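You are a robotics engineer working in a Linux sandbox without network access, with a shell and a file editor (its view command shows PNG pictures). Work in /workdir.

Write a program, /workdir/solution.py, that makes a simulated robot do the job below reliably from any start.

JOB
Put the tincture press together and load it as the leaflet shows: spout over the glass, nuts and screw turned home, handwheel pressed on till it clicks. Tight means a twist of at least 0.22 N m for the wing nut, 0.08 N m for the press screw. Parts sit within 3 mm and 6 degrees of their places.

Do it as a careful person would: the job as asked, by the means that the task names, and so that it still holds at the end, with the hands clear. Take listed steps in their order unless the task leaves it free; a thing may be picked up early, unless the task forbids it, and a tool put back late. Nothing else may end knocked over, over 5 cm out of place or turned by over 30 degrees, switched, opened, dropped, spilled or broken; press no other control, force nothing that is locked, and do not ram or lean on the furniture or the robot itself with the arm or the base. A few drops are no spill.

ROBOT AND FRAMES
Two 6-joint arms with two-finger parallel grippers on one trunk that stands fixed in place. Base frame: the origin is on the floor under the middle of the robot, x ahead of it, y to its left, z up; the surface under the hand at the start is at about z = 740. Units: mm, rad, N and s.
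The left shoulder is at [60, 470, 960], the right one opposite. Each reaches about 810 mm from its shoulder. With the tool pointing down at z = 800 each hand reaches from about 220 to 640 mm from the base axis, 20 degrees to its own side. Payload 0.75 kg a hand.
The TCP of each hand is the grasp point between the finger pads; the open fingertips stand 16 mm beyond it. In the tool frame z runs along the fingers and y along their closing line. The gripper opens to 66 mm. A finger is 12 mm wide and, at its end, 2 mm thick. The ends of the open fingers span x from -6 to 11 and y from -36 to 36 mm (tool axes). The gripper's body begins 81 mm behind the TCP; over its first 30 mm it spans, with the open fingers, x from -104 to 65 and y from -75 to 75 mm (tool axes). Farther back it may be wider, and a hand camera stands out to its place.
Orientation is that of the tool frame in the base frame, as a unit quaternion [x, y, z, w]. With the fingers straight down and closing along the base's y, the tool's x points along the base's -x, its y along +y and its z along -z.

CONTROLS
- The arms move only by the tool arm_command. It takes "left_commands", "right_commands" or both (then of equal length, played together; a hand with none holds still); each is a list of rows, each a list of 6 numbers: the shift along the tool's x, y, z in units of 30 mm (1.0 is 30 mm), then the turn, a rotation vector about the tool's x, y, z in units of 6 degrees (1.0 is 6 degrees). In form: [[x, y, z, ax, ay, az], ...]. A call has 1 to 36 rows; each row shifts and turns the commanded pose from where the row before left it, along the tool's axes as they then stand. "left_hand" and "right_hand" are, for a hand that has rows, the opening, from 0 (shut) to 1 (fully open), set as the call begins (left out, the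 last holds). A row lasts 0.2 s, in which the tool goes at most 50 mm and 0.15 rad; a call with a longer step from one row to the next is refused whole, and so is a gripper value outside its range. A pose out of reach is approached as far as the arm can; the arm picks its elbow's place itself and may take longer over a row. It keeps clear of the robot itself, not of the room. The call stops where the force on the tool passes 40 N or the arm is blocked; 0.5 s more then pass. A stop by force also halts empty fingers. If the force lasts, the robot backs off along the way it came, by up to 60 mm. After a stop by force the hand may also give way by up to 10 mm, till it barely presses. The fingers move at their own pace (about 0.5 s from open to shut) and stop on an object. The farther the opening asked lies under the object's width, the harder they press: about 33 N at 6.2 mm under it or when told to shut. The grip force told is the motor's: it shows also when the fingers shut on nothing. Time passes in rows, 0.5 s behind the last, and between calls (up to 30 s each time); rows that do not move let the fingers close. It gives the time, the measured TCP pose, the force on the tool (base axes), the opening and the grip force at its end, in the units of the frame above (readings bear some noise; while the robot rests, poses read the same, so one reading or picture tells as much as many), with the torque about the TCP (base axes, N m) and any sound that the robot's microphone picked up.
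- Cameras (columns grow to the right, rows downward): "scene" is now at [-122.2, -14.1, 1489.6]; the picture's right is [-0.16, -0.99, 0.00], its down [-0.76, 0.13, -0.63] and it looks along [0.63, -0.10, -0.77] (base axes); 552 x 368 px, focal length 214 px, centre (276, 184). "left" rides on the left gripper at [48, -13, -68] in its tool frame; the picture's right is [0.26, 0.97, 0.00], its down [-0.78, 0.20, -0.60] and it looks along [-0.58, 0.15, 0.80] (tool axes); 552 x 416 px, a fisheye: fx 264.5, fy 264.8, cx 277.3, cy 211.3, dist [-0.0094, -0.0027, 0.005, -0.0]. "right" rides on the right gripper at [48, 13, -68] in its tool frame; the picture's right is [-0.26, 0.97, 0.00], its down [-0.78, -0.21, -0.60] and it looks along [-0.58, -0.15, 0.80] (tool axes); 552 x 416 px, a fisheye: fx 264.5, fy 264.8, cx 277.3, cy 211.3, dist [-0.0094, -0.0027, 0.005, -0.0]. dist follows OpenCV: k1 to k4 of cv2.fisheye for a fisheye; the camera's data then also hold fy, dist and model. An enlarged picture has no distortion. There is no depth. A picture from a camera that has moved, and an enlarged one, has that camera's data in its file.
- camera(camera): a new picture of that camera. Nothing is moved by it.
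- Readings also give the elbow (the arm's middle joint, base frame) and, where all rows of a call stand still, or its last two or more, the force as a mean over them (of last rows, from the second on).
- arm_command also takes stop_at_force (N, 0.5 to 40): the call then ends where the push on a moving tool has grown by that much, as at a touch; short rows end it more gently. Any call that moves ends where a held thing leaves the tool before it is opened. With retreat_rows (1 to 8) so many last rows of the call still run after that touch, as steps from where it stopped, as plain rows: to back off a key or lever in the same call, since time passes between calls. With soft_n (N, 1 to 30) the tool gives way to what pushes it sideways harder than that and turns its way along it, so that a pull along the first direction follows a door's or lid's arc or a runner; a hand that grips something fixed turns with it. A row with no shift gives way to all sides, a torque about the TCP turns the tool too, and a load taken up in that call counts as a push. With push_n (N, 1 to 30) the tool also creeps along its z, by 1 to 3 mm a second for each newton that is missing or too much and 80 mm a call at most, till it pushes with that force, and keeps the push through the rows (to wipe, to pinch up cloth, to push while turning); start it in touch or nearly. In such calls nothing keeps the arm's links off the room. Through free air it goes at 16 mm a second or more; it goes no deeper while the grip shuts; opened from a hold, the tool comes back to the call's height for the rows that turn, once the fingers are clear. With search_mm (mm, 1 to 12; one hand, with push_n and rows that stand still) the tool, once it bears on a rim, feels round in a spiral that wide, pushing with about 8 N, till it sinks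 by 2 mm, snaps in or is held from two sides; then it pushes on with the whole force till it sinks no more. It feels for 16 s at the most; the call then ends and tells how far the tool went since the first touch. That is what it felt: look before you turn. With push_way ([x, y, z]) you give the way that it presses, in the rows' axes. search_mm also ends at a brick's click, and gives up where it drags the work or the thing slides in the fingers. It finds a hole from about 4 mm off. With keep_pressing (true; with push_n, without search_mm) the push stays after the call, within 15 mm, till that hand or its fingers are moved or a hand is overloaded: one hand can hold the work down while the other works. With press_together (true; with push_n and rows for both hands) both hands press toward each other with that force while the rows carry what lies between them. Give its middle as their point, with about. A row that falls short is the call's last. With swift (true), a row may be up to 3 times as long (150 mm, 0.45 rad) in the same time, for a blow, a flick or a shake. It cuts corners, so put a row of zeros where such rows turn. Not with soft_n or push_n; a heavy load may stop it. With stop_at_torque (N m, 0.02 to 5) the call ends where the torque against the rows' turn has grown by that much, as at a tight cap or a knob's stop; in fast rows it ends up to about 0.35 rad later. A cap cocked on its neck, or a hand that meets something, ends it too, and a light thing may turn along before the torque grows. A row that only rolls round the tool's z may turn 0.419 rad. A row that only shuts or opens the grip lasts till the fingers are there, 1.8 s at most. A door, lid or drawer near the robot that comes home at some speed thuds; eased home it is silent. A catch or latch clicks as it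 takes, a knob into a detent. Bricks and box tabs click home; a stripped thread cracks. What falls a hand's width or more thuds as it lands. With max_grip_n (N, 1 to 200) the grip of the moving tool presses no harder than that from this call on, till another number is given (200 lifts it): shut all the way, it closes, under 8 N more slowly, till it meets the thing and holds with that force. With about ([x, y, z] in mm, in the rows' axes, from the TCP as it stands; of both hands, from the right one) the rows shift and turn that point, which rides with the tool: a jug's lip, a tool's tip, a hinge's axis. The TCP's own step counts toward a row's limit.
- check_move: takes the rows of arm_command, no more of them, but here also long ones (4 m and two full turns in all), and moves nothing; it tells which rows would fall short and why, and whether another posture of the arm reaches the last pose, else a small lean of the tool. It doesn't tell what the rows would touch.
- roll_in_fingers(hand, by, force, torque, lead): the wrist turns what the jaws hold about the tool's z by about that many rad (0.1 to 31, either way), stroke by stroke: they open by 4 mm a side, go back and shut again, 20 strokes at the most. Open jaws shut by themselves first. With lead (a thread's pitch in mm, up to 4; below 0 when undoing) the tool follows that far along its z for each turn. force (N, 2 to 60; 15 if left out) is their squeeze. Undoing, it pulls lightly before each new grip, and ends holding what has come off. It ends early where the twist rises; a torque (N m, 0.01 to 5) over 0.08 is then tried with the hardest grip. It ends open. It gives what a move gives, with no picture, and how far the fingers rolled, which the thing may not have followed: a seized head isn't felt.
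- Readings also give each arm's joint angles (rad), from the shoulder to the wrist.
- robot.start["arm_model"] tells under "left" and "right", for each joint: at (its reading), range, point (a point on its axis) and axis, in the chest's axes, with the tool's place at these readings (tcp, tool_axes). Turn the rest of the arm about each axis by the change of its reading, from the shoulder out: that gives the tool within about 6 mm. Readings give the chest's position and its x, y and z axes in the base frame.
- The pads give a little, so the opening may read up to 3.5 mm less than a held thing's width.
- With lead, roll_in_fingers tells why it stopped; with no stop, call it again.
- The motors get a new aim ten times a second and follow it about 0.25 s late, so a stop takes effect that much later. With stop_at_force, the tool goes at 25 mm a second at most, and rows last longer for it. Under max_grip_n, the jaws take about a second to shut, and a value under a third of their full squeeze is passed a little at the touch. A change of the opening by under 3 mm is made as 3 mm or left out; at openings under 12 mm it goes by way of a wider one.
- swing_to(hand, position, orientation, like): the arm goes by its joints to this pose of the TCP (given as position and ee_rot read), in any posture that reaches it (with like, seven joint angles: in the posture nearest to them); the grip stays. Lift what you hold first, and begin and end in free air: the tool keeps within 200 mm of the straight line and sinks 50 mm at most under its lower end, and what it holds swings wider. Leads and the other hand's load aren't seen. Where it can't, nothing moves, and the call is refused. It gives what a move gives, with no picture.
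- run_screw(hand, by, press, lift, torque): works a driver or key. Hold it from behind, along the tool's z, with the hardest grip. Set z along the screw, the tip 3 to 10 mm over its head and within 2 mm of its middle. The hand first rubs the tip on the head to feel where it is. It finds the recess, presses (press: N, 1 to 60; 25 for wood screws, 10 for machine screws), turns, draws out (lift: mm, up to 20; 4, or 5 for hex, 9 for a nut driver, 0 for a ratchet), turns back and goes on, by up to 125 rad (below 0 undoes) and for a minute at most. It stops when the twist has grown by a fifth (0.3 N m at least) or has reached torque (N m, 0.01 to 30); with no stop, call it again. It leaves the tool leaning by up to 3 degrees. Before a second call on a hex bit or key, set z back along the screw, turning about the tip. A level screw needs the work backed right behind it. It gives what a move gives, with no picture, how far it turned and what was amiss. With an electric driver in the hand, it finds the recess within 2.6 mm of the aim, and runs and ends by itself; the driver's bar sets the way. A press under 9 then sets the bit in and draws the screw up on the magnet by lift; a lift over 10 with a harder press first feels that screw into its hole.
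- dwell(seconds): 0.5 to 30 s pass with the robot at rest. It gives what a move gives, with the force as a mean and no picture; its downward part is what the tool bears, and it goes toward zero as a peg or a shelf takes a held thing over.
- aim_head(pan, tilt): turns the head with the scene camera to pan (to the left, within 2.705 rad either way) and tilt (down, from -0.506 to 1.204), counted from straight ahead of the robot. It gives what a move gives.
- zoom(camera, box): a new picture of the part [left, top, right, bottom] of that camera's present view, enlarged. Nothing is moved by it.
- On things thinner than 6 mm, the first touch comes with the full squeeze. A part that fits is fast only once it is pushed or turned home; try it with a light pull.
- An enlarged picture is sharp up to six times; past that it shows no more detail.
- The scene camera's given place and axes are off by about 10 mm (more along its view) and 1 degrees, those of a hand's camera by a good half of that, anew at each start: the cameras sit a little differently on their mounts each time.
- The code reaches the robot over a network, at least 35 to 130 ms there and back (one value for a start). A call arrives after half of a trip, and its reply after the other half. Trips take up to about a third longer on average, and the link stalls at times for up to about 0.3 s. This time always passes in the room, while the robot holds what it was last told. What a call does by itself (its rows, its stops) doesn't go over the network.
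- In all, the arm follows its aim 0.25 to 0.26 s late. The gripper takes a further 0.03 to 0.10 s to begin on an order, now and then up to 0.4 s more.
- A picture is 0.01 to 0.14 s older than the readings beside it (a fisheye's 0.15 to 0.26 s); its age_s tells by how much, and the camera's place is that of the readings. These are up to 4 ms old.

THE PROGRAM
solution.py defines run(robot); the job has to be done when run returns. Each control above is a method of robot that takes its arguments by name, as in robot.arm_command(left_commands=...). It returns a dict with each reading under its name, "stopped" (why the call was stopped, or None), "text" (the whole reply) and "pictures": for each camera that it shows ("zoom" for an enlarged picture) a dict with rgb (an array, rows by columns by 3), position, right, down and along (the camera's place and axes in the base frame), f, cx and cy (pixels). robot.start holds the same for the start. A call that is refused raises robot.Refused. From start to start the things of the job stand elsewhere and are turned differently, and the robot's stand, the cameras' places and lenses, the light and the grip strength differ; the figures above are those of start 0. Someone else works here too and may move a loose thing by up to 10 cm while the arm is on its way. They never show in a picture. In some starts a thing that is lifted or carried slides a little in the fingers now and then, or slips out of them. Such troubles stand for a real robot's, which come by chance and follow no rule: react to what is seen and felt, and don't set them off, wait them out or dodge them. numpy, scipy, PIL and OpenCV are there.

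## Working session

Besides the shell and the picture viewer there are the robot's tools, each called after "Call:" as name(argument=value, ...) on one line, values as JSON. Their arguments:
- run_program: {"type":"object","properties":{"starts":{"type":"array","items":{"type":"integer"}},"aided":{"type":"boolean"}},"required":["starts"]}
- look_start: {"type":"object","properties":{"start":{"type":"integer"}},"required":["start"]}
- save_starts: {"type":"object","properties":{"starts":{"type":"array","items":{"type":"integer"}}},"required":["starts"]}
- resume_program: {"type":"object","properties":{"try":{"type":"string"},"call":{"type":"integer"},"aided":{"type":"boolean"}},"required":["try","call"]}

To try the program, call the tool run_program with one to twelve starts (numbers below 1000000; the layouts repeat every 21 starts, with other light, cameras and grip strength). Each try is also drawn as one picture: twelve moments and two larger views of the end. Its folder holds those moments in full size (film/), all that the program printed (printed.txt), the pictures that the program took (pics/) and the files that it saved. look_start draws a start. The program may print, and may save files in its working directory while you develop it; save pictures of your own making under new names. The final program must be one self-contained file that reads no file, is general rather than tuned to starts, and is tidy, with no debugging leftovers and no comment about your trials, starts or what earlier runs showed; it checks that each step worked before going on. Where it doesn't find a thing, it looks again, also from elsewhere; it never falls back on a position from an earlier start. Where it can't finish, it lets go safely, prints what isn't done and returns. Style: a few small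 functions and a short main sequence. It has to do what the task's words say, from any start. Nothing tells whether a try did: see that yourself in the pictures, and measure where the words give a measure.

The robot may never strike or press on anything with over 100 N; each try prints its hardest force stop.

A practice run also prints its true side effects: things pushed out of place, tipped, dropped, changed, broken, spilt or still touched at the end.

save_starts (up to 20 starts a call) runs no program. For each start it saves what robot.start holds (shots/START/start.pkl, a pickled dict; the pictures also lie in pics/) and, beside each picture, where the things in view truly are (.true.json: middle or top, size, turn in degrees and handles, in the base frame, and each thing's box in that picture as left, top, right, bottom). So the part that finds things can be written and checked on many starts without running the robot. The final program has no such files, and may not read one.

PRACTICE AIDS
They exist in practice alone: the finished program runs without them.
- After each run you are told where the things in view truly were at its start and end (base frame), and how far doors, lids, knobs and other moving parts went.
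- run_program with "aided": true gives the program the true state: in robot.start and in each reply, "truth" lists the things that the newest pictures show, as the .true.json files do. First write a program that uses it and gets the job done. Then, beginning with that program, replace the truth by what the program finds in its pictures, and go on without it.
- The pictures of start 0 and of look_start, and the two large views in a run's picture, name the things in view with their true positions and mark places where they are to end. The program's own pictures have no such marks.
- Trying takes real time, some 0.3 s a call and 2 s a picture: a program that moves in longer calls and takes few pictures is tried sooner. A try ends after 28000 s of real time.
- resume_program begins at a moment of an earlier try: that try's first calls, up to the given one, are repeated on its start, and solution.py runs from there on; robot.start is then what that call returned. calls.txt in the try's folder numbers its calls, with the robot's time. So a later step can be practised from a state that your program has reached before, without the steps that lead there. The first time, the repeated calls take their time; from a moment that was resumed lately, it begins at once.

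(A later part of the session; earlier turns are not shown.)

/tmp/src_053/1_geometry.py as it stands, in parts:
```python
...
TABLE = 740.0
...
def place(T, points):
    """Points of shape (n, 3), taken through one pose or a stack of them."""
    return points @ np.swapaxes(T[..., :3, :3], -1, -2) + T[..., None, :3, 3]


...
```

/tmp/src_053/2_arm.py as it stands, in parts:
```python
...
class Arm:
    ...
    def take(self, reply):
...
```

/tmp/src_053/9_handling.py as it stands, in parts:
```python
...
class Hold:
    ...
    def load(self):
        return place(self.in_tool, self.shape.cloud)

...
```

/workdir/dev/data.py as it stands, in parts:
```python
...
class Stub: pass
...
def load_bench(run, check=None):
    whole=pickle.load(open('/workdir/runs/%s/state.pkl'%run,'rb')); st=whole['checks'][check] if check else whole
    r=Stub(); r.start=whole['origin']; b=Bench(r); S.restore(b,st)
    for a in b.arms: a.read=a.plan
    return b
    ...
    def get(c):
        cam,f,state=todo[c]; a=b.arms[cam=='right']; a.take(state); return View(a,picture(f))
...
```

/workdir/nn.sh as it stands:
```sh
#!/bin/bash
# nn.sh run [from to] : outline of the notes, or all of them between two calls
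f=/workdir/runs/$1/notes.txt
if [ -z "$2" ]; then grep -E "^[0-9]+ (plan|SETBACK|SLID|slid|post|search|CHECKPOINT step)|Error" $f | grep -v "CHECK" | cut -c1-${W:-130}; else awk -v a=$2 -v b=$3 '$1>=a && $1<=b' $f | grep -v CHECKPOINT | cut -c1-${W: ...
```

Call:
run_program(starts=[272,274,276,279,283,284,286,287,288,290])

```text
start 272: the program ran to its end; ended at 2411 s after 948 calls; force stops 0; side effects: none; picture: runs/053_start272/film.png
truly, at the start (base frame, mm): tincture press base middle [473.0, -6.0, 844.0], turned -98.0 degrees; dram glass middle [255.0, 137.0, 762.0], turned -172.0 degrees; spouted drip pan middle [502.0, 213.0, 749.0], turned -62.0 degrees; grooved drain disc middle [294.0, -2.0, 745.0], turned -179.0 degrees; perforated sleeve middle [512.0, 400.0, 772.0], turned -33.0 degrees; muslin herb bundle middle [345.0, 303.0, 760.0], turned 146.0 degrees; black press plate middle [284.0, -114.0, 757.0], turned 104.0 degrees; green crossbar middle [669.0, -153.0, 751.0], turned 72.0 degrees; wing nut middle [418.0, -231.0, 748.0], turned 90.0 degrees; wing nut middle [305.0, -308.0, 748.0], turned -59.0 degrees; press screw middle [484.0, -228.0, 803.0], turned -100.0 degrees; red handwheel middle [385.0, -416.0, 750.0], turned -92.0 degrees; press screw holder middle [484.0, -228.0, 760.0], turned -100.0 degrees
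truly, at the end (base frame, mm): tincture press base middle [350.0, -107.0, 844.0], turned -19.0 degrees; dram glass middle [330.0, -162.0, 770.0], turned 143.0 degrees; spouted drip pan middle [354.0, -101.0, 805.0], turned -19.0 degrees; grooved drain disc middle [359.0, -84.0, 805.0], turned -5.0 degrees; perforated sleeve middle [359.0, -84.0, 832.0], turned -174.0 degrees; muslin herb bundle middle [358.0, -84.0, 830.0], turned -157.0 degrees; black press plate middle [358.0, -84.0, 867.0], turned -157.0 degrees; green crossbar middle [359.0, -83.0, 926.0], turned -19.0 degrees; wing nut middle [288.0, -58.0, 942.0], turned -153.0 degrees; wing nut middle [429.0, -108.0, 942.0], turned 120.0 degrees; press screw middle [359.0, -83.0, 934.0], turned 101.0 degrees; red handwheel middle [359.0, -83.0, 990.0], turned 101.0 degrees; press screw holder middle [482.0, -229.0, 760.0], turned -100.0 degrees
real 2919 3 setbacks 611 MB

start 274: the program ran to its end; ended at 2186 s after 898 calls; force stops 0; side effects: none; picture: runs/053_start274/film.png
truly, at the start (base frame, mm): tincture press base middle [414.0, 47.0, 844.0], turned 14.0 degrees; dram glass middle [250.0, 37.0, 762.0], turned 69.0 degrees; spouted drip pan middle [472.0, 264.0, 749.0], turned 76.0 degrees; grooved drain disc middle [254.0, 373.0, 745.0], turned 108.0 degrees; perforated sleeve middle [469.0, 432.0, 772.0], turned -27.0 degrees; muslin herb bundle middle [236.0, 159.0, 760.0], turned -46.0 degrees; black press plate middle [233.0, -46.0, 757.0], turned 90.0 degrees; green crossbar middle [416.0, -110.0, 751.0], turned -3.0 degrees; wing nut middle [422.0, -377.0, 748.0], turned -97.0 degrees; wing nut middle [356.0, -332.0, 748.0], turned -26.0 degrees;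 press screw middle [441.0, -221.0, 803.0], turned -105.0 degrees; red handwheel middle [263.0, -190.0, 750.0], turned 160.0 degrees; press screw holder middle [441.0, -221.0, 760.0], turned -105.0 degrees
truly, at the end (base frame, mm): tincture press base middle [339.0, 65.0, 844.0], turned 46.0 degrees; dram glass middle [381.0, 25.0, 770.0], turned -61.0 degrees; spouted drip pan middle [333.0, 70.0, 805.0], turned 46.0 degrees; grooved drain disc middle [321.0, 82.0, 805.0], turned 3.0 degrees; perforated sleeve middle [321.0, 82.0, 832.0], turned -9.0 degrees; black press plate middle [321.0, 82.0, 867.0], turned 92.0 degrees; green crossbar middle [320.0, 82.0, 926.0], turned 46.0 degrees; wing nut middle [269.0, 29.0, 942.0], turned 76.0 degrees; wing nut middle [373.0, 137.0, 942.0], turned 61.0 degrees; press screw middle [320.0, 82.0, 934.0], turned -28.0 degrees; red handwheel middle [320.0, 82.0, 990.0], turned 62.0 degrees; press screw holder middle [440.0, -222.0, 760.0], turned -105.0 degrees
real 2750 1 setbacks 324 MB

start 276: the program ran to its end; ended at 2317 s after 937 calls; force stops 0; side effects: none; picture: runs/053_start276/film.png
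truly, at the start (base frame, mm): tincture press base middle [475.0, 36.0, 844.0], turned 133.0 degrees; dram glass middle [247.0, 43.0, 762.0], turned -98.0 degrees; spouted drip pan middle [429.0, 298.0, 749.0], turned -68.0 degrees; grooved drain disc middle [269.0, 328.0, 745.0], turned 70.0 degrees; perforated sleeve middle [299.0, 442.0, 772.0], turned 163.0 degrees; muslin herb bundle middle [247.0, 203.0, 760.0], turned -180.0 degrees; black press plate middle [468.0, -311.0, 757.0], turned 82.0 degrees; green crossbar middle [289.0, -197.0, 751.0], turned 55.0 degrees; wing nut middle [194.0, -68.0, 748.0], turned -166.0 degrees; wing nut middle [258.0, -23.0, 748.0], turned 40.0 degrees; press screw middle [418.0, -181.0, 803.0], turned -105.0 degrees; red handwheel middle [509.0, -179.0, 750.0], turned 115.0 degrees; press screw holder middle [418.0, -181.0, 760.0], turned -105.0 degrees
truly, at the end (base frame, mm): tincture press base middle [315.0, 45.0, 844.0], turned 91.0 degrees; dram glass middle [372.0, 47.0, 770.0], turned 99.0 degrees; spouted drip pan middle [307.0, 44.0, 805.0], turned 91.0 degrees; grooved drain disc middle [289.0, 44.0, 805.0], turned 11.0 degrees; perforated sleeve middle [288.0, 44.0, 832.0], turned 156.0 degrees; black press plate middle [288.0, 44.0, 867.0], turned -68.0 degrees; green crossbar middle [289.0, 45.0, 926.0], turned -89.0 degrees; wing nut middle [290.0, -30.0, 942.0], turned -41.0 degrees; wing nut middle [287.0, 120.0, 942.0], turned -104.0 degrees; press screw middle [289.0, 45.0, 934.0], turned -43.0 degrees; red handwheel middle [289.0, 45.0, 990.0], turned 47.0 degrees; tincture press leaflet middle [636.0, 410.0, 873.0], turned -90.0 degrees
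real 2799 2 setbacks 707 MB

start 279: the program ran to its end; ended at 2623 s after 1076 calls; force stops 0; side effects: none; picture: runs/053_start279/film.png
truly, at the start (base frame, mm): tincture press base middle [516.0, 40.0, 844.0], turned -93.0 degrees; dram glass middle [267.0, 266.0, 762.0], turned -172.0 degrees; spouted drip pan middle [299.0, 113.0, 749.0], turned -96.0 degrees; grooved drain disc middle [531.0, 258.0, 745.0], turned 154.0 degrees; perforated sleeve middle [465.0, 472.0, 772.0], turned 39.0 degrees; muslin herb bundle middle [244.0, 432.0, 760.0], turned 99.0 degrees; black press plate middle [293.0, -83.0, 757.0], turned 113.0 degrees; green crossbar middle [570.0, -203.0, 751.0], turned 86.0 degrees; wing nut middle [222.0, 205.0, 748.0], turned -31.0 degrees; wing nut middle [205.0, -255.0, 748.0], turned -87.0 degrees; press screw middle [452.0, -149.0, 803.0], turned -86.0 degrees; red handwheel middle [413.0, -249.0, 750.0], turned 129.0 degrees; press screw holder middle [452.0, -149.0, 760.0], turned -86.0 degrees
truly, at the end (base frame, mm): tincture press base middle [306.0, 9.0, 844.0], turned 12.0 degrees; dram glass middle [318.0, -47.0, 770.0], turned 22.0 degrees; spouted drip pan middle [303.0, 17.0, 805.0], turned 12.0 degrees; perforated sleeve middle [299.0, 35.0, 832.0], turned 68.0 degrees; black press plate middle [299.0, 35.0, 867.0], turned 67.0 degrees; green crossbar middle [301.0, 34.0, 926.0], turned 12.0 degrees; wing nut middle [373.0, 50.0, 942.0], turned -34.0 degrees; wing nut middle [227.0, 18.0, 942.0], turned -52.0 degrees; press screw middle [301.0, 34.0, 934.0], turned -107.0 degrees; red handwheel middle [301.0, 34.0, 990.0], turned -107.0 degrees
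real 3106 2 setbacks 486 MB

start 283: the program ran to its end; ended at 2334 s after 959 calls; force stops 0; side effects: none; picture: runs/053_start283/film.png
truly, at the start (base frame, mm): tincture press base middle [489.0, -14.0, 844.0], turned -79.0 degrees; dram glass middle [259.0, 175.0, 762.0], turned 113.0 degrees; spouted drip pan middle [447.0, 472.0, 749.0], turned 95.0 degrees; grooved drain disc middle [392.0, 245.0, 745.0], turned 122.0 degrees; perforated sleeve middle [519.0, 196.0, 772.0], turned -51.0 degrees; muslin herb bundle middle [338.0, 117.0, 760.0], turned -4.0 degrees; black press plate middle [218.0, -175.0, 757.0], turned 22.0 degrees; green crossbar middle [399.0, -349.0, 751.0], turned 71.0 degrees; wing nut middle [342.0, 20.0, 748.0], turned 52.0 degrees; wing nut middle [358.0, -203.0, 748.0], turned -104.0 degrees; press screw middle [598.0, -225.0, 803.0], turned -57.0 degrees; red handwheel middle [211.0, -20.0, 750.0], turned 164.0 degrees; press screw holder middle [598.0, -225.0, 760.0], turned -57.0 degrees
truly, at the end (base frame, mm): tincture press base middle [388.0, -197.0, 844.0], turned -108.0 degrees; dram glass middle [333.0, -180.0, 770.0], turned -6.0 degrees; spouted drip pan middle [395.0, -199.0, 805.0], turned -107.0 degrees; grooved drain disc middle [412.0, -204.0, 805.0], turned 108.0 degrees; perforated sleeve middle [411.0, -205.0, 832.0], turned 11.0 degrees; black press plate middle [411.0, -205.0, 867.0], turned 79.0 degrees; green crossbar middle [412.0, -205.0, 926.0], turned 72.0 degrees; wing nut middle [436.0, -134.0, 942.0], turned -110.0 degrees; wing nut middle [390.0, -277.0, 942.0], turned -45.0 degrees; press screw middle [412.0, -205.0, 934.0], turned 103.0 degrees; red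 handwheel middle [412.0, -205.0, 990.0], turned 103.0 degrees
real 2942 2 setbacks 685 MB

start 284: the program ran to its end; ended at 2244 s after 920 calls; force stops 0; side effects: none; picture: runs/053_start284/film.png
truly, at the start (base frame, mm): tincture press base middle [529.0, -97.0, 844.0], turned 80.0 degrees; dram glass middle [343.0, 128.0, 762.0], turned -110.0 degrees; spouted drip pan middle [566.0, 111.0, 749.0], turned -87.0 degrees; grooved drain disc middle [452.0, 293.0, 745.0], turned -127.0 degrees; perforated sleeve middle [434.0, 120.0, 772.0], turned -100.0 degrees; muslin herb bundle middle [233.0, -38.0, 760.0], turned 14.0 degrees; black press plate middle [494.0, -426.0, 757.0], turned 106.0 degrees; green crossbar middle [340.0, -118.0, 751.0], turned 62.0 degrees; wing nut middle [410.0, -344.0, 748.0], turned 62.0 degrees; wing nut middle [322.0, -312.0, 748.0], turned 134.0 degrees; press screw middle [558.0, -283.0, 803.0], turned -102.0 degrees; red handwheel middle [324.0, -416.0, 750.0], turned -154.0 degrees; press screw holder middle [558.0, -283.0, 760.0], turned -102.0 degrees
truly, at the end (base frame, mm): tincture press base middle [394.0, -123.0, 844.0], turned 151.0 degrees; dram glass middle [422.0, -73.0, 770.0], turned 132.0 degrees; spouted drip pan middle [389.0, -130.0, 805.0], turned 152.0 degrees; perforated sleeve middle [381.0, -146.0, 832.0], turned -77.0 degrees; black press plate middle [381.0, -145.0, 867.0], turned -163.0 degrees; green crossbar middle [381.0, -146.0, 926.0], turned -29.0 degrees; wing nut middle [447.0, -183.0, 942.0], turned -43.0 degrees; wing nut middle [316.0, -109.0, 942.0], turned 123.0 degrees; press screw middle [381.0, -146.0, 934.0], turned -74.0 degrees; red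 handwheel middle [381.0, -146.0, 990.0], turned 106.0 degrees; press screw holder middle [557.0, -283.0, 760.0], turned -102.0 degrees
real 2918 3 setbacks 454 MB

start 286: the program ran to its end; ended at 2398 s after 989 calls; force stops 0; side effects: none; picture: runs/053_start286/film.png
truly, at the start (base frame, mm): tincture press base middle [483.0, 137.0, 844.0], turned -100.0 degrees; dram glass middle [469.0, 499.0, 762.0], turned -10.0 degrees; spouted drip pan middle [612.0, 412.0, 749.0], turned -40.0 degrees; grooved drain disc middle [328.0, 272.0, 745.0], turned -14.0 degrees; perforated sleeve middle [401.0, 398.0, 772.0], turned -161.0 degrees; muslin herb bundle middle [445.0, 303.0, 760.0], turned -157.0 degrees; black press plate middle [419.0, -231.0, 757.0], turned -18.0 degrees; green crossbar middle [645.0, 116.0, 751.0], turned -91.0 degrees; wing nut middle [388.0, -33.0, 748.0], turned -151.0 degrees; wing nut middle [529.0, -9.0, 748.0], turned -17.0 degrees; press screw middle [567.0, -89.0, 803.0], turned -72.0 degrees; red handwheel middle [452.0, -117.0, 750.0], turned -119.0 degrees; press screw holder middle [567.0, -89.0, 760.0], turned -72.0 degrees
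truly, at the end (base frame, mm): tincture press base middle [379.0, 83.0, 844.0], turned -150.0 degrees; dram glass middle [349.0, 133.0, 770.0], turned 66.0 degrees; spouted drip pan middle [381.0, 75.0, 805.0], turned -150.0 degrees; grooved drain disc middle [391.0, 60.0, 805.0], turned -164.0 degrees; perforated sleeve middle [391.0, 60.0, 832.0], turned -174.0 degrees; muslin herb bundle middle [393.0, 60.0, 830.0], turned -142.0 degrees; black press plate middle [391.0, 62.0, 867.0], turned -107.0 degrees; green crossbar middle [391.0, 60.0, 926.0], turned 30.0 degrees; wing nut middle [326.0, 23.0, 942.0], turned 147.0 degrees; wing nut middle [457.0, 97.0, 942.0], turned 44.0 degrees; press screw middle [391.0, 60.0, 934.0], turned -104.0 degrees; red handwheel middle [391.0, 60.0, 990.0], turned -14.0 degrees
real 2747 4 setbacks 649 MB

start 287: the program ran to its end; ended at 1983 s after 830 calls; force stops 0; side effects: none; picture: runs/053_start287/film.png
truly, at the start (base frame, mm): tincture press base middle [447.0, 294.0, 844.0], turned -3.0 degrees; dram glass middle [274.0, 582.0, 762.0], turned 78.0 degrees; spouted drip pan middle [410.0, 493.0, 749.0], turned -85.0 degrees; grooved drain disc middle [290.0, 491.0, 745.0], turned 83.0 degrees; perforated sleeve middle [406.0, 671.0, 772.0], turned 128.0 degrees; muslin herb bundle middle [532.0, 534.0, 760.0], turned 94.0 degrees; black press plate middle [318.0, 24.0, 757.0], turned -85.0 degrees; green crossbar middle [543.0, 149.0, 751.0], turned 12.0 degrees; wing nut middle [479.0, -48.0, 748.0], turned 93.0 degrees; wing nut middle [431.0, -104.0, 748.0], turned 100.0 degrees; press screw middle [526.0, 35.0, 803.0], turned -89.0 degrees; red handwheel middle [266.0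, 129.0, 750.0], turned 139.0 degrees; press screw holder middle [526.0, 35.0, 760.0], turned -89.0 degrees
truly, at the end (base frame, mm): tincture press base middle [447.0, 294.0, 844.0], turned -3.0 degrees; dram glass middle [443.0, 236.0, 770.0], turned -90.0 degrees; spouted drip pan middle [446.0, 301.0, 805.0], turned -3.0 degrees; grooved drain disc middle [447.0, 320.0, 805.0], turned 80.0 degrees; perforated sleeve middle [448.0, 320.0, 832.0], turned 171.0 degrees; black press plate middle [449.0, 320.0, 867.0], turned -164.0 degrees; green crossbar middle [447.0, 320.0, 926.0], turned 177.0 degrees; wing nut middle [373.0, 324.0, 942.0], turned 57.0 degrees; wing nut middle [523.0, 316.0, 942.0], turned -61.0 degrees; press screw middle [447.0, 320.0, 934.0], turned 161.0 degrees; red handwheel middle [447.0, 320.0, 990.0], turned 161.0 degrees
real 2394 0 setbacks 350 MB

start 288: the program ran to its end; ended at 2517 s after 1051 calls; force stops 0; side effects: none; picture: runs/053_start288/film.png
truly, at the start (base frame, mm): tincture press base middle [548.0, -68.0, 844.0], turned -87.0 degrees; dram glass middle [318.0, 252.0, 762.0], turned 33.0 degrees; spouted drip pan middle [459.0, 175.0, 749.0], turned -17.0 degrees; grooved drain disc middle [240.0, 338.0, 745.0], turned 83.0 degrees; perforated sleeve middle [391.0, -2.0, 772.0], turned 120.0 degrees; muslin herb bundle middle [364.0, 392.0, 760.0], turned 159.0 degrees; black press plate middle [279.0, 111.0, 757.0], turned 136.0 degrees; green crossbar middle [420.0, -229.0, 751.0], turned -5.0 degrees; wing nut middle [283.0, -78.0, 748.0], turned 35.0 degrees; wing nut middle [288.0, -148.0, 748.0], turned -118.0 degrees; press screw middle [416.0, -326.0, 803.0],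 turned -84.0 degrees; red handwheel middle [304.0, -500.0, 750.0], turned -119.0 degrees; press screw holder middle [416.0, -326.0, 760.0], turned -84.0 degrees
truly, at the end (base frame, mm): tincture press base middle [347.0, -119.0, 844.0], turned -171.0 degrees; dram glass middle [338.0, -61.0, 770.0], turned 58.0 degrees; spouted drip pan middle [348.0, -127.0, 805.0], turned -170.0 degrees; grooved drain disc middle [351.0, -144.0, 805.0], turned -25.0 degrees; perforated sleeve middle [352.0, -144.0, 832.0], turned -22.0 degrees; muslin herb bundle middle [349.0, -144.0, 830.0], turned 20.0 degrees; black press plate middle [352.0, -143.0, 867.0], turned 133.0 degrees; green crossbar middle [351.0, -144.0, 926.0], turned 10.0 degrees; wing nut middle [425.0, -132.0, 942.0], turned 103.0 degrees; wing nut middle [277.0, -157.0, 942.0], turned -111.0 degrees; press screw middle [351.0, -144.0, 934.0], turned -125.0 degrees; red handwheel middle [351.0, -144.0, 990.0], turned 55.0 degrees; press screw holder middle [415.0, -326.0, 760.0], turned -84.0 degrees
real 3026 3 setbacks 608 MB

start 290: the program ran to its end; ended at 2393 s after 1004 calls; force stops 0; side effects: none; picture: runs/053_start290/film.png
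truly, at the start (base frame, mm): tincture press base middle [512.0, 28.0, 844.0], turned -43.0 degrees; dram glass middle [419.0, 375.0, 762.0], turned -108.0 degrees; spouted drip pan middle [582.0, 295.0, 749.0], turned 77.0 degrees; grooved drain disc middle [433.0, 225.0, 745.0], turned 151.0 degrees; perforated sleeve middle [274.0, 60.0, 772.0], turned 69.0 degrees; muslin herb bundle middle [289.0, 220.0, 760.0], turned -14.0 degrees; black press plate middle [308.0, -64.0, 757.0], turned -156.0 degrees; green crossbar middle [555.0, -178.0, 751.0], turned -4.0 degrees; wing nut middle [307.0, -233.0, 748.0], turned 133.0 degrees; wing nut middle [294.0, -147.0, 748.0], turned 72.0 degrees; press screw middle [407.0, -190.0, 803.0], turned -107.0 degrees; red handwheel middle [323.0, -337.0, 750.0], turned 105.0 degrees; press screw holder middle [407.0, -190.0, 760.0], turned -107.0 degrees
truly, at the end (base frame, mm): tincture press base middle [340.0, 65.0, 844.0], turned -7.0 degrees; dram glass middle [333.0, 7.0, 770.0], turned -40.0 degrees; spouted drip pan middle [341.0, 73.0, 805.0], turned -7.0 degrees; grooved drain disc middle [343.0, 90.0, 805.0], turned -153.0 degrees; perforated sleeve middle [342.0, 90.0, 832.0], turned -175.0 degrees; black press plate middle [341.0, 90.0, 867.0], turned -163.0 degrees; green crossbar middle [343.0, 91.0, 926.0], turned 173.0 degrees; wing nut middle [268.0, 99.0, 942.0], turned 69.0 degrees; wing nut middle [417.0, 82.0, 942.0], turned -107.0 degrees; press screw middle [343.0, 91.0, 934.0], turned 159.0 degrees; red handwheel middle [343.0, 90.0, 990.0], turned -112.0 degrees; press screw holder middle [407.0, -190.0, 760.0], turned -107.0 degrees
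real 2728 3 setbacks 678 MB
```

```bash
cd /workdir/dev; cat offs.py; head -2 end050.txt | cut -c1-300; cat t60.py; ls ../runs/053_start272; cd ..; for s in 272 274 276 279 283 284 286 287 288 290; do echo == $s; grep -E "SETBACK|search" runs/053_start$s/notes.txt | cut -c1-110; done
```

```text
import re,sys,numpy as np
np.set_printoptions(precision=1,suppress=True,linewidth=200)
SEAT={'glass':(0,-57.6),'pan':(0,26.8),'disc':(0,26.8),'sleeve':(0,26.8),'bundle':(0,26.8),'plate':(0,26.8),'bar':(0,26.8)}
def R(d): a=np.radians(d); return np.array([[np.cos(a),-np.sin(a)],[np.sin(a),np.cos(a)]])
rows={k:[] for k in SEAT}
for line in open(sys.argv[1]):
    w=line.split(); name=w[0]; d={}
    for item in ' '.join(w[1:]).split(';'):
        t=item.split(); d[t[0]]=np.array(t[1:],float)
    b=d['base']; out=[]
    for k,s in SEAT.items():
        if k in d:
            p=d[k][:2].copy()
            if k=='pan': p+=R(d[k][2])@[0,18]
            o=R(-b[2])@(p-b[:2])-s; rows[k].append(o); out.append('%s %5.1f %5.1f'%(k,*o))
        else: out.append(' '*(len(k)+12))
    print(name,' | '.join(out))
for k,v in rows.items(): v=np.array(v); print(k,len(v),'mean',v.mean(0),'sd',v.std(0),'max',np.hypot(*v.T).max().round(1))
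252 base 355 -42 86; glass 412 -46; pan 346 -42 86; disc 327 -41; sleeve 326 -41; plate 326 -40; bar 329 -40
254 base 371 53 101; glass 427 63; pan 361 51 100; disc 343 48; sleeve 343 48; plate 342 48; bar 344 48
from data import *
import re
S.note=lambda *a:None
for run in sys.argv[1:]:
    b,get=run_views(run); notes=open('/workdir/runs/%s/notes.txt'%run).read().splitlines()
    whole=pickle.load(open('/workdir/runs/%s/state.pkl'%run,'rb')); ch=whole['checks']
    out=[]; stage=''; on=False; B0=b.base.pose
    for l in notes:
        w=l.split()
        if len(w)>2 and w[1]=='CHECKPOINT':
            stage=' '.join(w[2:]); on|=stage=='pan on'
        if on and len(w)>2 and w[1]=='measure' and w[2]=='base':
            c=int(w[0]); v=get(max(k for k in get.calls if k<=c))
            done=[n for n,key in ((1,'pan on'),(2,'disc on'),(3,'sleeve on'),(5,'plate on'),(6,'crossbar on')) if ch[key]['call']<=c+1]
            things=[(b.parts[n].shape,B0@b.parts[n].seat) for n in done]
            T,s=fit(v,FRAME if 6 in done else BASE,B0,[3,3,3,.008,.008,.02],[t for t in things if t[0] is not BAR],windows=(3,2,1.5,1,1))
            res=[]
            for n in (1,3,5):
                if n in done:
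                    p=b.parts[n]; oth=[(b.parts[m].shape,T@b.parts[m].seat) for m in done if m!=n]+[(BASE,T)]
                    P,sp=fit(v,p.shape,T@p.seat,[2,2,.2,.001,.001,0],oth,windows=(2,1.5,1,.6))
                    res.append('%s %5.1f %5.1f (%.2f)'%(p.shape.name,*p.shape.middle(inv(T)@P)[:2,3],sp) if False else '%s %5.1f %5.1f (%.2f)'%(p.shape.name,*(p.shape.middle(inv(T)@P)[:2,3]-[0,AXIS_Y]),sp))
            print(run[-3:],c,v.arm.name[0],'%-16s %.2f'%(stage,s),' | '.join(res))
calls.txt
film
film.png
log.pkl
notes.txt
pics
printed.txt
solution.py
state.pkl
== 272
133 SETBACK the crossbar is not in the hand as it should be 
184 SETBACK the wing nut is not where it was 
206 SETBACK the wing nut is not in the hand as it should be 
427 search [ 2.7 -0.5 -0.7] [-5.1  6.2  0. ] : [0.0, 0.3, -8.5]
499 search [ 2.3 -3.1  1.2] [ 0.2  0.8 -0.2] : [1.4, -3.2, -34.1]
678 search [0.9 0.4 9. ] [4.8 4.6 4.5] : [0.9, -0.4, -8.9]
== 274
153 SETBACK the wing nut is not where it was 
436 search [-0.5 -0.1  7.3] [-0.2  0.9  1.4] : [-0.8, -1.1, -9.3]
604 search [0.6 1.4 8.8] [-1.   1.1 -0.2] : [0.0, 0.6, -7.3]
778 search [ 0.9 -0.3 12.9] [2.7 4.6 4.4] : [0.0, -0.2, -0.5]
== 276
106 SETBACK the wing nut has slid in the hand 
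310 SETBACK the disc is not where it was 
449 search [ 1.1 -0.1 13.5] [3.8 5.2 4.3] : [1.1, -0.8, -15.6]
451 search [0.1 0.3 1.2] [0.1 0.5 0.2] : [-0.1, 0.3, -11.4]
== 279
217 SETBACK the wing nut is not in the hand as it should be 
233 SETBACK the wing nut is not in the hand as it should be 
577 search [-1.1  1.   0.2] [-0.2 -0.1  2.4] : [-1.1, 1.4, -33.9]
753 search [1.1 1.6 7.8] [-0.9  4.2 14. ] : [0.1, 0.1, -1.3]
1057 search [ 0.4 -0.1  0.9] [-0.1 -1.5  2.3] : [0.0, -0.5, -5.3]
== 283
155 SETBACK the wing nut is not in the hand as it should be 
172 SETBACK the wing nut is not in the hand as it should be 
== 284
107 SETBACK the wing nut is not where it was 
130 SETBACK the wing nut is not in the hand as it should be 
163 SETBACK the wing nut is not in the hand as it should be 
480 search [2.  0.7 9. ] [0.8 2.  2.5] : [1.5, -0.3, -9.4]
== 286
86 SETBACK the fingers have missed the crossbar's bushing 
100 SETBACK the fingers have missed the crossbar's bushing 
153 SETBACK the wing nut is not in the hand as it should be 
338 SETBACK the pan did not go into its place 
508 search [ 0.   0.5 -0.6] [12.4 -9.7  6.2] : [-0.3, 1.0, -0.6]
533 search [0.5 3.  2.4] [-4.3 -7.6 -5.2] : [0.1, 3.4, -6.9]
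== 287
713 search [-0.1  0.7 13.7] [-2.4 -1.4 12.4] : [0.4, 0.3, -0.8]
== 288
155 SETBACK the crossbar is not where it was 
185 SETBACK the crossbar is not where it was 
483 SETBACK the crossbar is not where it was 
529 search [-0.3 -0.6 26.9] [ 0.3 -0.8 -2.4] : [-1.3, -0.6, -5.8]
531 search [-0.2  2.7 10.9] [-2.1 -0.5 -1.1] : [-0.4, 1.8, -13.5]
== 290
142 SETBACK the wing nut is not in the hand as it should be 
159 SETBACK the wing nut is not in the hand as it should be 
267 SETBACK the crossbar is not in the hand as it should be 
519 search [ 0.4  0.2 10.3] [0.3 0.6 0.9] : [0.6, 1.1, -7.6]
```

```bash
cd /workdir/dev; cat > end053.txt <<'E'
272 base 350 -107 -19; glass 330 -162; pan 354 -101 -19; disc 359 -84; sleeve 359 -84; bundle 358 -84; plate 358 -84; bar 359 -83
274 base 339 65 46; glass 381 25; pan 333 70 46; disc 321 82; sleeve 321 82; plate 321 82; bar 320 82
276 base 315 45 91; glass 372 47; pan 307 44 91; disc 289 44; sleeve 288 44; plate 288 44; bar 289 45
279 base 306 9 12; glass 318 -47; pan 303 17 12; sleeve 299 35; plate 299 35; bar 301 34
283 base 388 -197 -108; glass 333 -180; pan 395 -199 -107; disc 412 -204; sleeve 411 -205; plate 411 -205; bar 412 -205
284 base 394 -123 151; glass 422 -73; pan 389 -130 152; sleeve 381 -146; plate 381 -145; bar 381 -146
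286 base 379 83 -150; glass 349 133; pan 381 75 -150; disc 391 60; sleeve 391 60; bundle 393 60; plate 391 62; bar 391 60
287 base 447 294 -3; glass 443 236; pan 446 301 -3; disc 447 320; sleeve 448 320; plate 449 320; bar 447 320
288 base 347 -119 -171; glass 338 -61; pan 348 -127 -170; disc 351 -144; sleeve 352 -144; bundle 349 -144; plate 352 -143; bar 351 -144
290 base 340 65 -7; glass 333 7; pan 341 73 -7; disc 343 90; sleeve 342 90; plate 341 90; bar 343 91
E
python3 offs.py end053.txt; cd ..; cat runs/053_start*/printed.txt | grep -v "^real" | head -20
```

```text
272 glass  -1.0  -0.9 | pan   1.8  -1.8 | disc   1.0  -2.1 | sleeve   1.0  -2.1 | bundle   0.1  -2.4 | plate   0.1  -2.4 | bar   0.7  -1.2
274 glass   0.4  -0.4 | pan  -0.6  -1.0 | disc  -0.3  -2.0 | sleeve  -0.3  -2.0 |                    | plate  -0.3  -2.0 | bar  -1.0  -1.3
276 glass   1.0   0.6 | pan  -0.9  -0.8 | disc  -0.5  -0.8 | sleeve  -0.5   0.2 |                    | plate  -0.5   0.2 | bar   0.5  -0.8
279 glass   0.1   0.3 | pan  -1.3  -0.4 |                  | sleeve  -1.4   0.1 |                    | plate  -1.4   0.1 | bar   0.3  -1.3
283 glass   0.8   0.0 | pan  -0.6  -1.5 | disc  -0.8  -1.8 | sleeve   0.5  -2.5 |                    | plate   0.5  -2.5 | bar   0.2  -1.5
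284 glass  -0.2   0.3 | pan   0.7  -0.3 |                  | sleeve   0.2  -0.4 |                    | plate   0.7  -1.3 | bar   0.2  -0.4
286 glass   1.0  -0.7 | pan   2.3  -0.9 | disc   1.1  -0.9 | sleeve   1.1  -0.9 | bundle  -0.6   0.1 | plate   0.1  -2.6 | bar   1.1  -0.9
287 glass  -1.0  -0.5 | pan  -1.4  -1.9 | disc  -1.4  -0.8 | sleeve  -0.4  -0.8 |                    | plate   0.6  -0.7 | bar  -1.4  -0.8
288 glass  -0.2  -1.1 | pan  -0.1  -0.7 | disc  -0.0  -1.5 | sleeve  -1.0  -1.3 | bundle   1.9  -1.8 | plate  -1.2  -2.3 | bar  -0.0  -1.5
290 glass   0.1  -0.8 | pan   0.0  -0.7 | disc  -0.1  -1.6 | sleeve  -1.1  -1.7 |                    | plate  -2.1  -1.9 | bar  -0.2  -0.6
glass 10 mean [ 0.1 -0.3] sd [0.7 0.6] max 1.4
pan 10 mean [ 0. -1.] sd [1.2 0.5] max 2.6
disc 8 mean [-0.1 -1.4] sd [0.8 0.5] max 2.4
sleeve 10 mean [-0.2 -1.1] sd [0.8 0.9] max 2.5
bundle 3 mean [ 0.5 -1.4] sd [1.1 1.1] max 2.6
plate 10 mean [-0.3 -1.5] sd [0.9 1. ] max 2.8
bar 10 mean [ 0. -1.] sd [0.7 0.4] max 1.6
```

View /workdir/runs/053_start286/film.png

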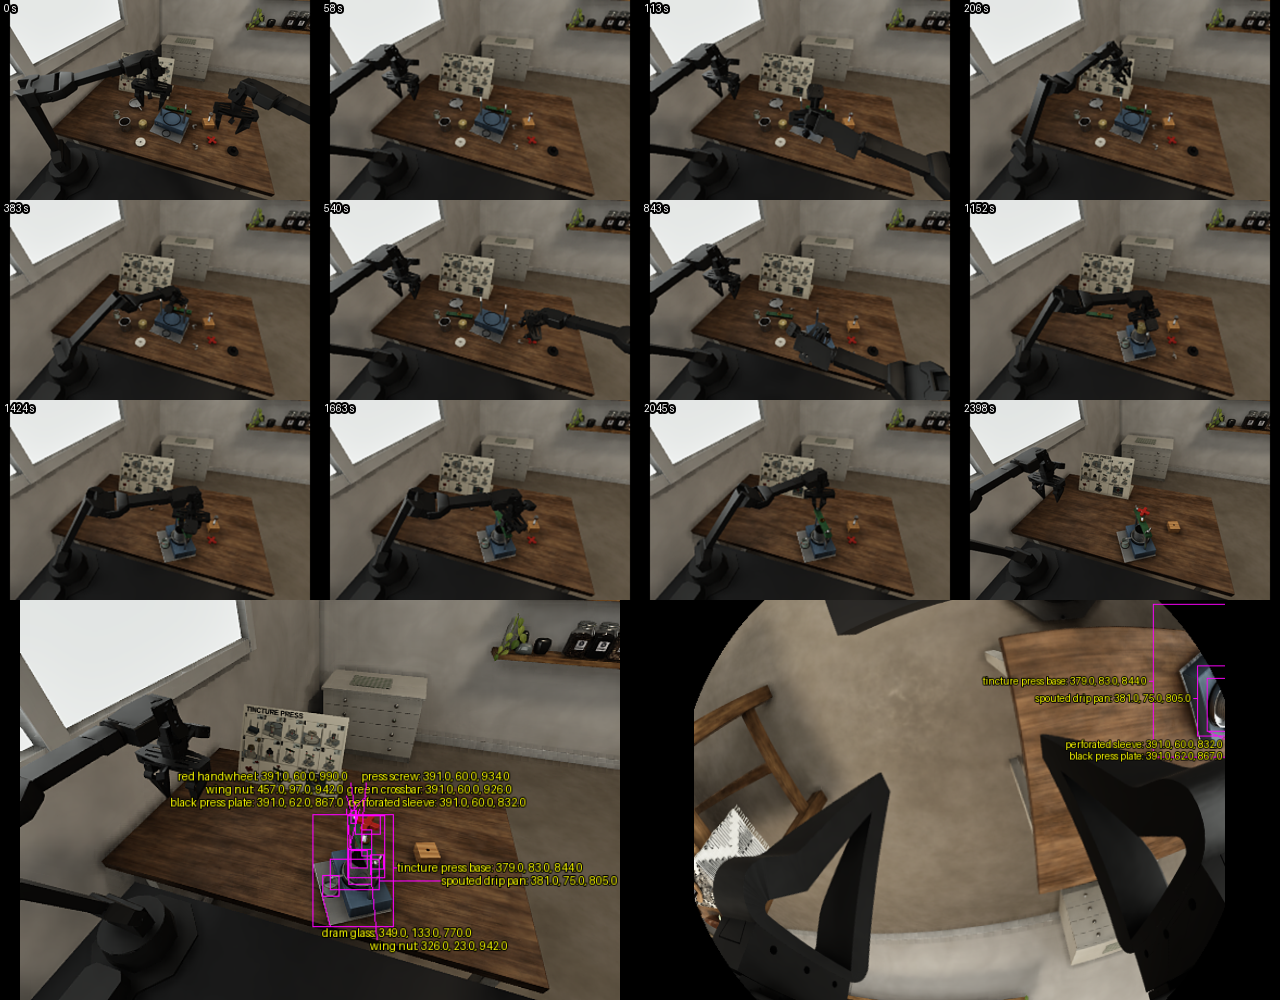

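```bash
cd /workdir; W=170 ./nn.sh 053_start279 200 262; echo; W=170 ./nn.sh 053_start283 138 200
```

```text
200 hand wing nut 0.76 gap 38.5 [-1.1  0.1  1.4  0.7 -0.4  0.2]
206 measure wing nut left 0.76 [  0.5  -5.5   0.1 -20.9  10.6  51.1] [74.  73.  71.9 71.9 71.7]
206 plan wing nut right [ 219.1 -254.9]  [ 285.9 -154.8  748.5] cost 15+13+76 tilt 0.35
210 measure wing nut right 0.86 [ 0.2 -2.  -0.7 -0.3  0.   0.2] 
214 measure wing nut right 0.90 [-0.1 -0.3  0.  -0.2 -0.   0.1] 
215 at [-0.5  1.4 -0.2 -0.3 -0.1 -0.1] [-0.8 -2.5  3.2]
217 SETBACK the wing nut is not in the hand as it should be 
224 measure wing nut right 0.68 [ 1.3 -2.4  1.2 -2.1  9.6 -8.7] [66.2 37.9 36.7 29.5 27.9]
224 measure wing nut right 0.70 [-0.1 -0.4 -0.  -0.2  0.2 -8.7] 
224 slide 109 ('l', '50+7', [-307.0, -14.0]) [308.6  59.5] turn 82 short -24
224 plan wing nut right [ 218.3 -258.2]  [ 307.8 -195.7  748.5] cost 21+12+81 tilt 0.35
227 measure wing nut right 0.82 [  0.3   2.2  -0.1   0.3  -1.6 -17.9] 
230 measure wing nut right 0.86 [-0.2  0.3 -0.3  0.1  0.2 -0.4] 
231 at [ 0.6 -0.9  0.2  0.2  0.   0.1] [-0.3 -2.1  1.4]
233 SETBACK the wing nut is not in the hand as it should be 
240 measure wing nut right 0.67 [ 2.9 -0.7  1.7 -3.   4.6  2.4] [67.  31.2 30.7 29.  28.6]
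240 measure wing nut right 0.79 [-0.5  1.1 -0.1 -0.2 -0.2 -0. ] 
240 slide 109 ('l', '50+7', [-307.0, -14.0]) [308.6  59.5] turn 82 short -24
244 measure base left 0.87 [-0.4  0.2 -1.5  0.1 -0.   0.1] 
248 measure base left 0.88 [ 0.2  0.6  0.2  0.2 -0.   0.1] 
249 at [-1.1  1.3 -2.2 -0.   0.  -0.2] [0.2 0.  2.2]
250 post 13.9
250 pull 0.0 off 0.0 [-0.6  0.1  1.3] [ 3.4 -3.7  6.6]
251 track 0.92 [-0.3  0.2 -0.5  0.2  0.  -0.5] 57.0 48.0
252 pull 11.0 off -8.0 [12.2  8.3  2.4] [ 18.9 -12.2  -5. ]
253 track 0.89 [-0.3  0.6 -0.6  0.3  0.  -0.6] 61.0 41.0
254 pull 24.0 off -13.0 [22.2 22.2  1.8] [19.5 -5.7 -5.4]
255 track 0.88 [-0.4  1.1 -0.2  0.3 -0.  -0.9] 61.0 33.0
256 pull 37.0 off -16.0 [32.4 38.3  2.4] [16.6  0.1 -4.1]
257 track 0.92 [-0.8  0.7 -0.1  0.2  0.1 -1. ] 55.0 26.0
258 pull 53.0 off -11.0 [40.5 49.8  1. ] [12.   7.5 -1.7]
259 track 0.94 [-1.   0.9 -0.4  0.3  0.1 -1.1] 43.0 24.0
260 pull 78.0 off 4.0 [39.7 45.3  1.2] [14.5  4.5 -2.3]
261 track 0.93 [-0.6  1.9 -0.5  0.5 -0.  -1.3] 23.0 27.0
262 pull 104.0 off 9.0 [37.5 36.1  1.1] [13.8  3.2 -2.7]

140 hand crossbar 0.85 gap 29.5 [-0.3 -0.4 -0.6 -0.1 -0.3  0. ]
142 hand crossbar 0.82 gap 29.5 [-0.2 -0.3  0.7 -0.4 -0.1 -0.2]
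148 measure crossbar right 0.88 [ 0.4 -0.7  1.3 -0.1 -0.1  0.2] 
148 plan wing nut right [342.4  24.5] goal [338.    4.  744.4] cost 13+26+3 tilt 0.30
150 measure wing nut right 0.87 [ 0.6 -3.4 -2.   0.1 -0.2 -1.4] 
152 measure wing nut right 0.90 [ 0.1 -0.2 -0.1  0.1  0.1 -1. ] 
153 at [ 1.5 -1.6  1.   0.2  0.3  0. ] [-1.2 -1.6  1.3]
155 SETBACK the wing nut is not in the hand as it should be 
162 measure wing nut right 0.74 [-6.1 -3.1 -1.2 -0.3 -4.   2.1] [69.9 51.4 45.9 25.4 24.9]
162 measure wing nut right 0.75 [-0.1 -0.4 -0.1  0.1  0.2  0.6] 
162 slide 145 ('r', '40+7', [-136.0, -214.0]) [ 413.9 -221.6] turn -41 short -28
162 plan wing nut right [338.5  19.1] goal [298.  -86.  743.3] cost 22+19+3 tilt 0.65
166 measure wing nut right 0.73 [-0.4  2.2  1.3  0.1 -1.3 17.3] 
169 measure wing nut right 0.82 [ 0.4 -0.   0.   0.1 -0.2  0.2] 
170 at [-1.3 -0.9  0.1  0.1  0.2 -0.2] [-5.7 -7.6  2.9]
172 SETBACK the wing nut is not in the hand as it should be 
180 measure wing nut left 0.58 [-1.2 -0.7  4.2  1.  -0.6 -6.8] [55.9 39.6 35.5 22.8 22.7]
187 measure wing nut right 0.79 [ 1.1  0.9 -1.5 -1.3 -0.1 10.8] [76.8 34.1 32.4 28.5 28.3]
187 measure wing nut right 0.88 [-0.1  0.3 -0.1  0.3  0.9 -1. ] 
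187 slide 144 ('r', '40+7', [-136.0, -214.0]) [ 413.9 -221.6] turn -41 short -28
187 plan wing nut right [341.6  13.5] goal [ 288.  -112.   741.7] cost 39+19+3 tilt 0.65
190 measure wing nut right 0.89 [-0.2 -0.1  1.   0.3  0.2  0.2] 
192 measure wing nut right 0.83 [ 0.4 -0.5 -0.1  0.2  0.1  0.2] 
193 at [-0.4 -1.  -0.3  0.2  0.3  0.3] [-7.7 -7.3  2.4]
196 hand wing nut 0.71 gap 38.5 [ 0.8 -0.1 -0.4  0.7 -0.3 -0.2]
198 hand wing nut 0.77 gap 38.5 [ 0.9 -0.  -0.8  0.6 -0.2 -0.1]
```

```bash
cd /workdir; W=170 ./nn.sh 053_start284 95 190; echo; W=170 ./nn.sh 053_start290 125 185; cat dev/mv.py
```

```text
97 hand wing nut 0.84 gap 39.6 [ 0.6  0.3 -2.2  1.  -0.2  0.1]
99 hand wing nut 0.86 gap 39.6 [ 0.6  0.5 -2.2  2.1 -0.1  0.8]
105 measure wing nut right 0.69 [ -1.6   0.8  -3.2 -22.8   0.4   2.2] [68.6 66.3 63.6 63.1 62.5]
105 plan wing nut right [ 398.5 -338.8] goal [ 394.  -374.   741.7] cost 16+19+2 tilt 0.65
107 measure wing nut right 0.06 [ 17.8  10.4 -13.9  -0.2 -21.8 -35. ] 
107 SETBACK the wing nut is not where it was 
114 measure wing nut right 0.03 [  2.2   2.3 -30.7  29.5  34.8 -13.7] [0. 0. 0. 0. 0.]
120 measure wing nut right 0.86 [-0.3 -0.2  1.5 -0.3  1.4 -1.7] [85.1 84.5 48.5 47.6 47.1]
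120 measure wing nut right 0.84 [ 0.  -0.1 -0.   0.2  0.  -3.1] 
120 slide 138 ('r', '44+10', [-212.0, -83.0]) [ 378.5 -113.6] turn 70 short -41
120 plan wing nut right [ 474.5 -356.3] goal [ 298.  -280.   744.4] cost 18+28+6 tilt 0.10
123 measure wing nut right 0.77 [ -1.1   0.1   0.1  -0.1   1.5 -15.3] 
127 measure wing nut right 0.94 [-0.   0.1 -0.   0.2 -0.5  0.3] 
128 at [ 0.8  1.9 -0.3 -0.1  0.1 -0.1] [-2.4 -0.5  2.1]
130 SETBACK the wing nut is not in the hand as it should be 
137 measure wing nut right 0.76 [ 7.1  3.3 -2.   0.   2.1 -0.2] [56.5 40.7 32.9 31.6 30.6]
137 measure wing nut right 0.81 [-0.2  0.4  0.1  0.1  0.1 -0.7] 
137 slide 138 ('r', '44+10', [-212.0, -83.0]) [ 378.5 -113.6] turn 70 short -41
137 plan wing nut right [ 475.1 -352.2]  [ 436.3 -353.2  748.5] cost 10+10+63 tilt 0.01
140 measure wing nut right 0.82 [ 0.9 -0.  -0.2  0.  -0.  -5.2] 
142 measure wing nut right 0.87 [ 0.  -0.1  0.2 -0.   0.1  4.4] 
143 at [-0.3 -1.  -0.4  0.1  0.2  0.1] [0.5 0.  2.8]
146 hand wing nut 0.98 gap 10.7 [-0.8 -0.2  1.2 -0.4  7.1  0.7]
149 hand wing nut 0.98 gap 10.7 [-0.7 -0.2  1.1 -0.5  6.7  0.7]
155 measure wing nut right 0.85 [-2.9  0.1  0.2 -1.1  0.4  4.5] [80.3 49.4 40.8 40.7 28.9]
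155 plan wing nut right [ 433.6 -351.3] goal [ 444.  -326.   743.3] cost 15+22+1 tilt 0.45
158 measure wing nut right 0.86 [-0.4 -0.9  0.7  0.1  0.4 -1.2] 
160 measure wing nut right 0.91 [ 0.1 -0.4  0.1  0.1  0.  -0.8] 
161 at [-0.3  3.3 -0.7 -0.6  0.2  0.2] [-4.  -0.3  4.7]
163 SETBACK the wing nut is not in the hand as it should be 
170 measure wing nut right 0.76 [ -0.7  -6.2  -6.  -78.9 -44.3 -18.3] [74.6 74.1 73.  68.1 64.9]
170 measure wing nut right 0.77 [-0.   0.   1.3 -0.   0.1 -0.1] 
170 slide 138 ('r', '44+10', [-212.0, -83.0]) [ 378.5 -113.6] turn 70 short -41
173 measure base right 0.79 [-0.9 -0.2 -0.5 -0.1  0.2 -0. ] 
178 measure base right 0.89 [ 0.2  0.2  0.3 -0.  -0.  -0. ] 
179 at [ 0.  -0.1 -0.5  0.1  0.1 -0.1] [1.5 1.7 2.3]
180 post 13.3
180 pull 0.0 off 0.0 [-0.6 -0.6 -1.3] [1.3 1.5 5.4]
181 track 0.86 [ 0.2 -0.6  0.1 -0.2  0.2 -0.2] 48.0 44.0
182 pull 22.0 off -9.0 [-2.3  7.9 -0.9] [13.8 19.1 -5.7]
183 track 0.85 [ 0.4 -0.2 -0.1 -0.2  0.1 -1. ] 53.0 43.0
184 pull 52.0 off -12.0 [-11.4  17.   -0.8] [10.3 18.5 -6.1]
185 track 0.85 [-0.5 -0.3 -0.  -0.2  0.2 -1.6] 50.0 43.0
186 pull 80.0 off -8.0 [-18.4  22.4  -1.4] [ 6.5 19.2 -6. ]
187 track 0.85 [-1.  -0.9  0.2 -0.1  0.2 -1.9] 50.0 47.0
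188 pull 104.0 off 0.0 [-18.6  22.1  -0.5] [ 6.3 18.3 -6.8]
189 track 0.90 [-1.1 -0.6  0.1 -0.1  0.2 -1.8] 46.0 53.0
190 pull 127.0 off 3.0 [-16.3  19.7  -1.1] [ 5.4 17.2 -7.4]

126 hand wing nut 0.77 gap 39.6 [-1.   0.   0.4 -0.5 -0.9  0.3]
134 measure wing nut right 0.65 [  0.6   0.3  -2.9 -31.3   0.2   1.4] [61.6 61.6 56.5 55.  54.4]
134 plan wing nut right [ 298.1 -238.7] goal [ 326.  -252.   744.4] cost 18+29+23 tilt 0.10
136 measure wing nut right 0.84 [ 1.5 -0.6 -0.8 -0.5  0.2  1.2] 
139 measure wing nut right 0.90 [-0.3 -0.1 -0.2 -0.4 -0.1  0.7] 
140 at [ 1.2  0.9  1.  -0.   0.1 -0.4] [-0.8 -1.1  2.1]
142 SETBACK the wing nut is not in the hand as it should be 
149 measure wing nut right 0.66 [ 2.1 -1.7 -2.3  0.4  3.4  3.1] [65.9 45.9 40.7 29.  24.9]
149 measure wing nut right 0.70 [-0.   0.1  0.  -0.1 -0.   6.1] 
149 slide 141 ('l', '44+7', [-214.0, -3.0]) [332.  66.] turn 37 short -20
149 plan wing nut right [ 295.  -234.3] goal [ 318.  -230.   743.3] cost 30+28+23 tilt 0.30
152 measure wing nut right 0.66 [  0.2   0.1  -0.1  -0.4   2.5 -10.9] 
156 measure wing nut right 0.73 [-0.2  0.3 -0.2 -0.2 -0.4  3.3] 
157 at [ 1.3 -0.6  0.7  0.2  0.1 -0.5] [-0.2  0.1  1.9]
159 SETBACK the wing nut is not in the hand as it should be 
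166 measure wing nut right 0.77 [ 5.9  2.9  0.9 -1.9  1.9  0.1] [55.1 37.9 36.3 28.4 23.8]
166 measure wing nut right 0.78 [-0.4  0.9 -0.  -0.1  0.1 -0.5] 
166 slide 141 ('l', '44+7', [-214.0, -3.0]) [332.  66.] turn 37 short -20
166 plan wing nut right [ 293.2 -231.5]  [290.9 -12.4 748.5] cost 9+11+69 tilt 0.01
169 measure wing nut right 0.82 [-2.1 -2.1 -0.5 -0.5  0.2 -0.5] 
174 measure wing nut right 0.82 [ 0.1 -0.7  0.2 -0.5  0.  -0.2] 
175 at [-0.5 -1.3  1.1 -0.   0.   0.3] [0.4 0.1 1.9]
178 hand wing nut 0.98 gap 10.6 [ 1.4  0.4 -2.7 -0.2 -2.4 -0.4]
180 hand wing nut 0.95 gap 10.6 [ 1.5  0.4 -2.9 -0.7 -2.1 -0.4]
# mv.py run:call,call run:call ... : pictures of several runs
from data import *
ims=[]; H=int(os.environ.get('H',300))
for arg in sys.argv[1:]:
    run,cs=arg.split(':'); b,get=run_views(run)
    for c in map(int,cs.split(',')):
        k=max(k for k in get.calls if k<=c); im=(255*get(k).rgb**float(os.environ.get('G',.8))).astype(np.uint8)
        im=im[:,(im.shape[1]-im.shape[0])//2:][:,:im.shape[0]] if os.environ.get('SQ','1')=='1' else im
        im=cv2.resize(im,None,fx=H/im.shape[0],fy=H/im.shape[0],interpolation=cv2.INTER_AREA); cv2.putText(im,'%s %d'%(run.split('start')[1],k),(4,16),0,.55,(255,255,0),1); ims.append(im)
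sheet(ims,int(os.environ.get('C',5)))
```

```bash
cd /workdir/dev; cat > t80.py <<'E'
from data import *
import re
rows=[]
for R in sorted(glob.glob('/workdir/runs/050_start*')+glob.glob('/workdir/runs/053_start*')+glob.glob('/workdir/runs/049_start*')):
    run=R.split('/')[-1]; log=pickle.load(open(R+'/log.pkl','rb')); notes=open(R+'/notes.txt').read().splitlines()
    b=load_bench(run,'surveyed')
    for i,(n,kw,o) in enumerate(log):
        if n=='arm_command' and kw.get('max_grip_n')==6 and not (log[i-2][1].get('max_grip_n')==6):
            h='right' if 'right_commands' in kw else 'left'; a=b.arms[h=='right']
            plan=[l for l in notes if ' plan ' in l and int(l.split()[0])<=i][-1]; at=[l for l in notes if l.split()[1]=='at' and int(l.split()[0])<=i][-1]
            nxt=[l for l in notes if i<int(l.split()[0])<i+8 and l.split()[1] in('hand','SETBACK')][:2]
            a.take(log[i-1][2]); T=a.tool; tip=place(T,np.array([[-0.7,0,16],[9.5,0,16]]))[:,2]-TABLE
            gaps=[round(log[k][2][h+'_finger_gap'],1) for k in range(i,i+3) if h+'_finger_gap' in log[k][2]]
            ok='ok  ' if 'hand ' in nxt[0] and 'SETBACK' not in ' '.join(nxt) else 'FAIL'
            rows.append((ok,float(plan.split()[-1]),run[-3:],i,h[0],'tips',tip.round(1),'gaps',gaps,at.split('at')[1], 'goal' in plan, '' if ok=='ok  ' else nxt[0][:50]))
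for r in sorted(rows,key=lambda r:r[:2]): print(*r)
E
python3 t80.py | cut -c1-190
```

```text
Traceback (most recent call last):
  File "/workdir/dev/t80.py", line 10, in <module>
    plan=[l for l in notes if ' plan ' in l and int(l.split()[0])<=i][-1]; at=[l for l in notes if l.split()[1]=='at' and int(l.split()[0])<=i][-1]
                                                                                                   ~~~~~~~~~^^^
IndexError: list index out of range
```

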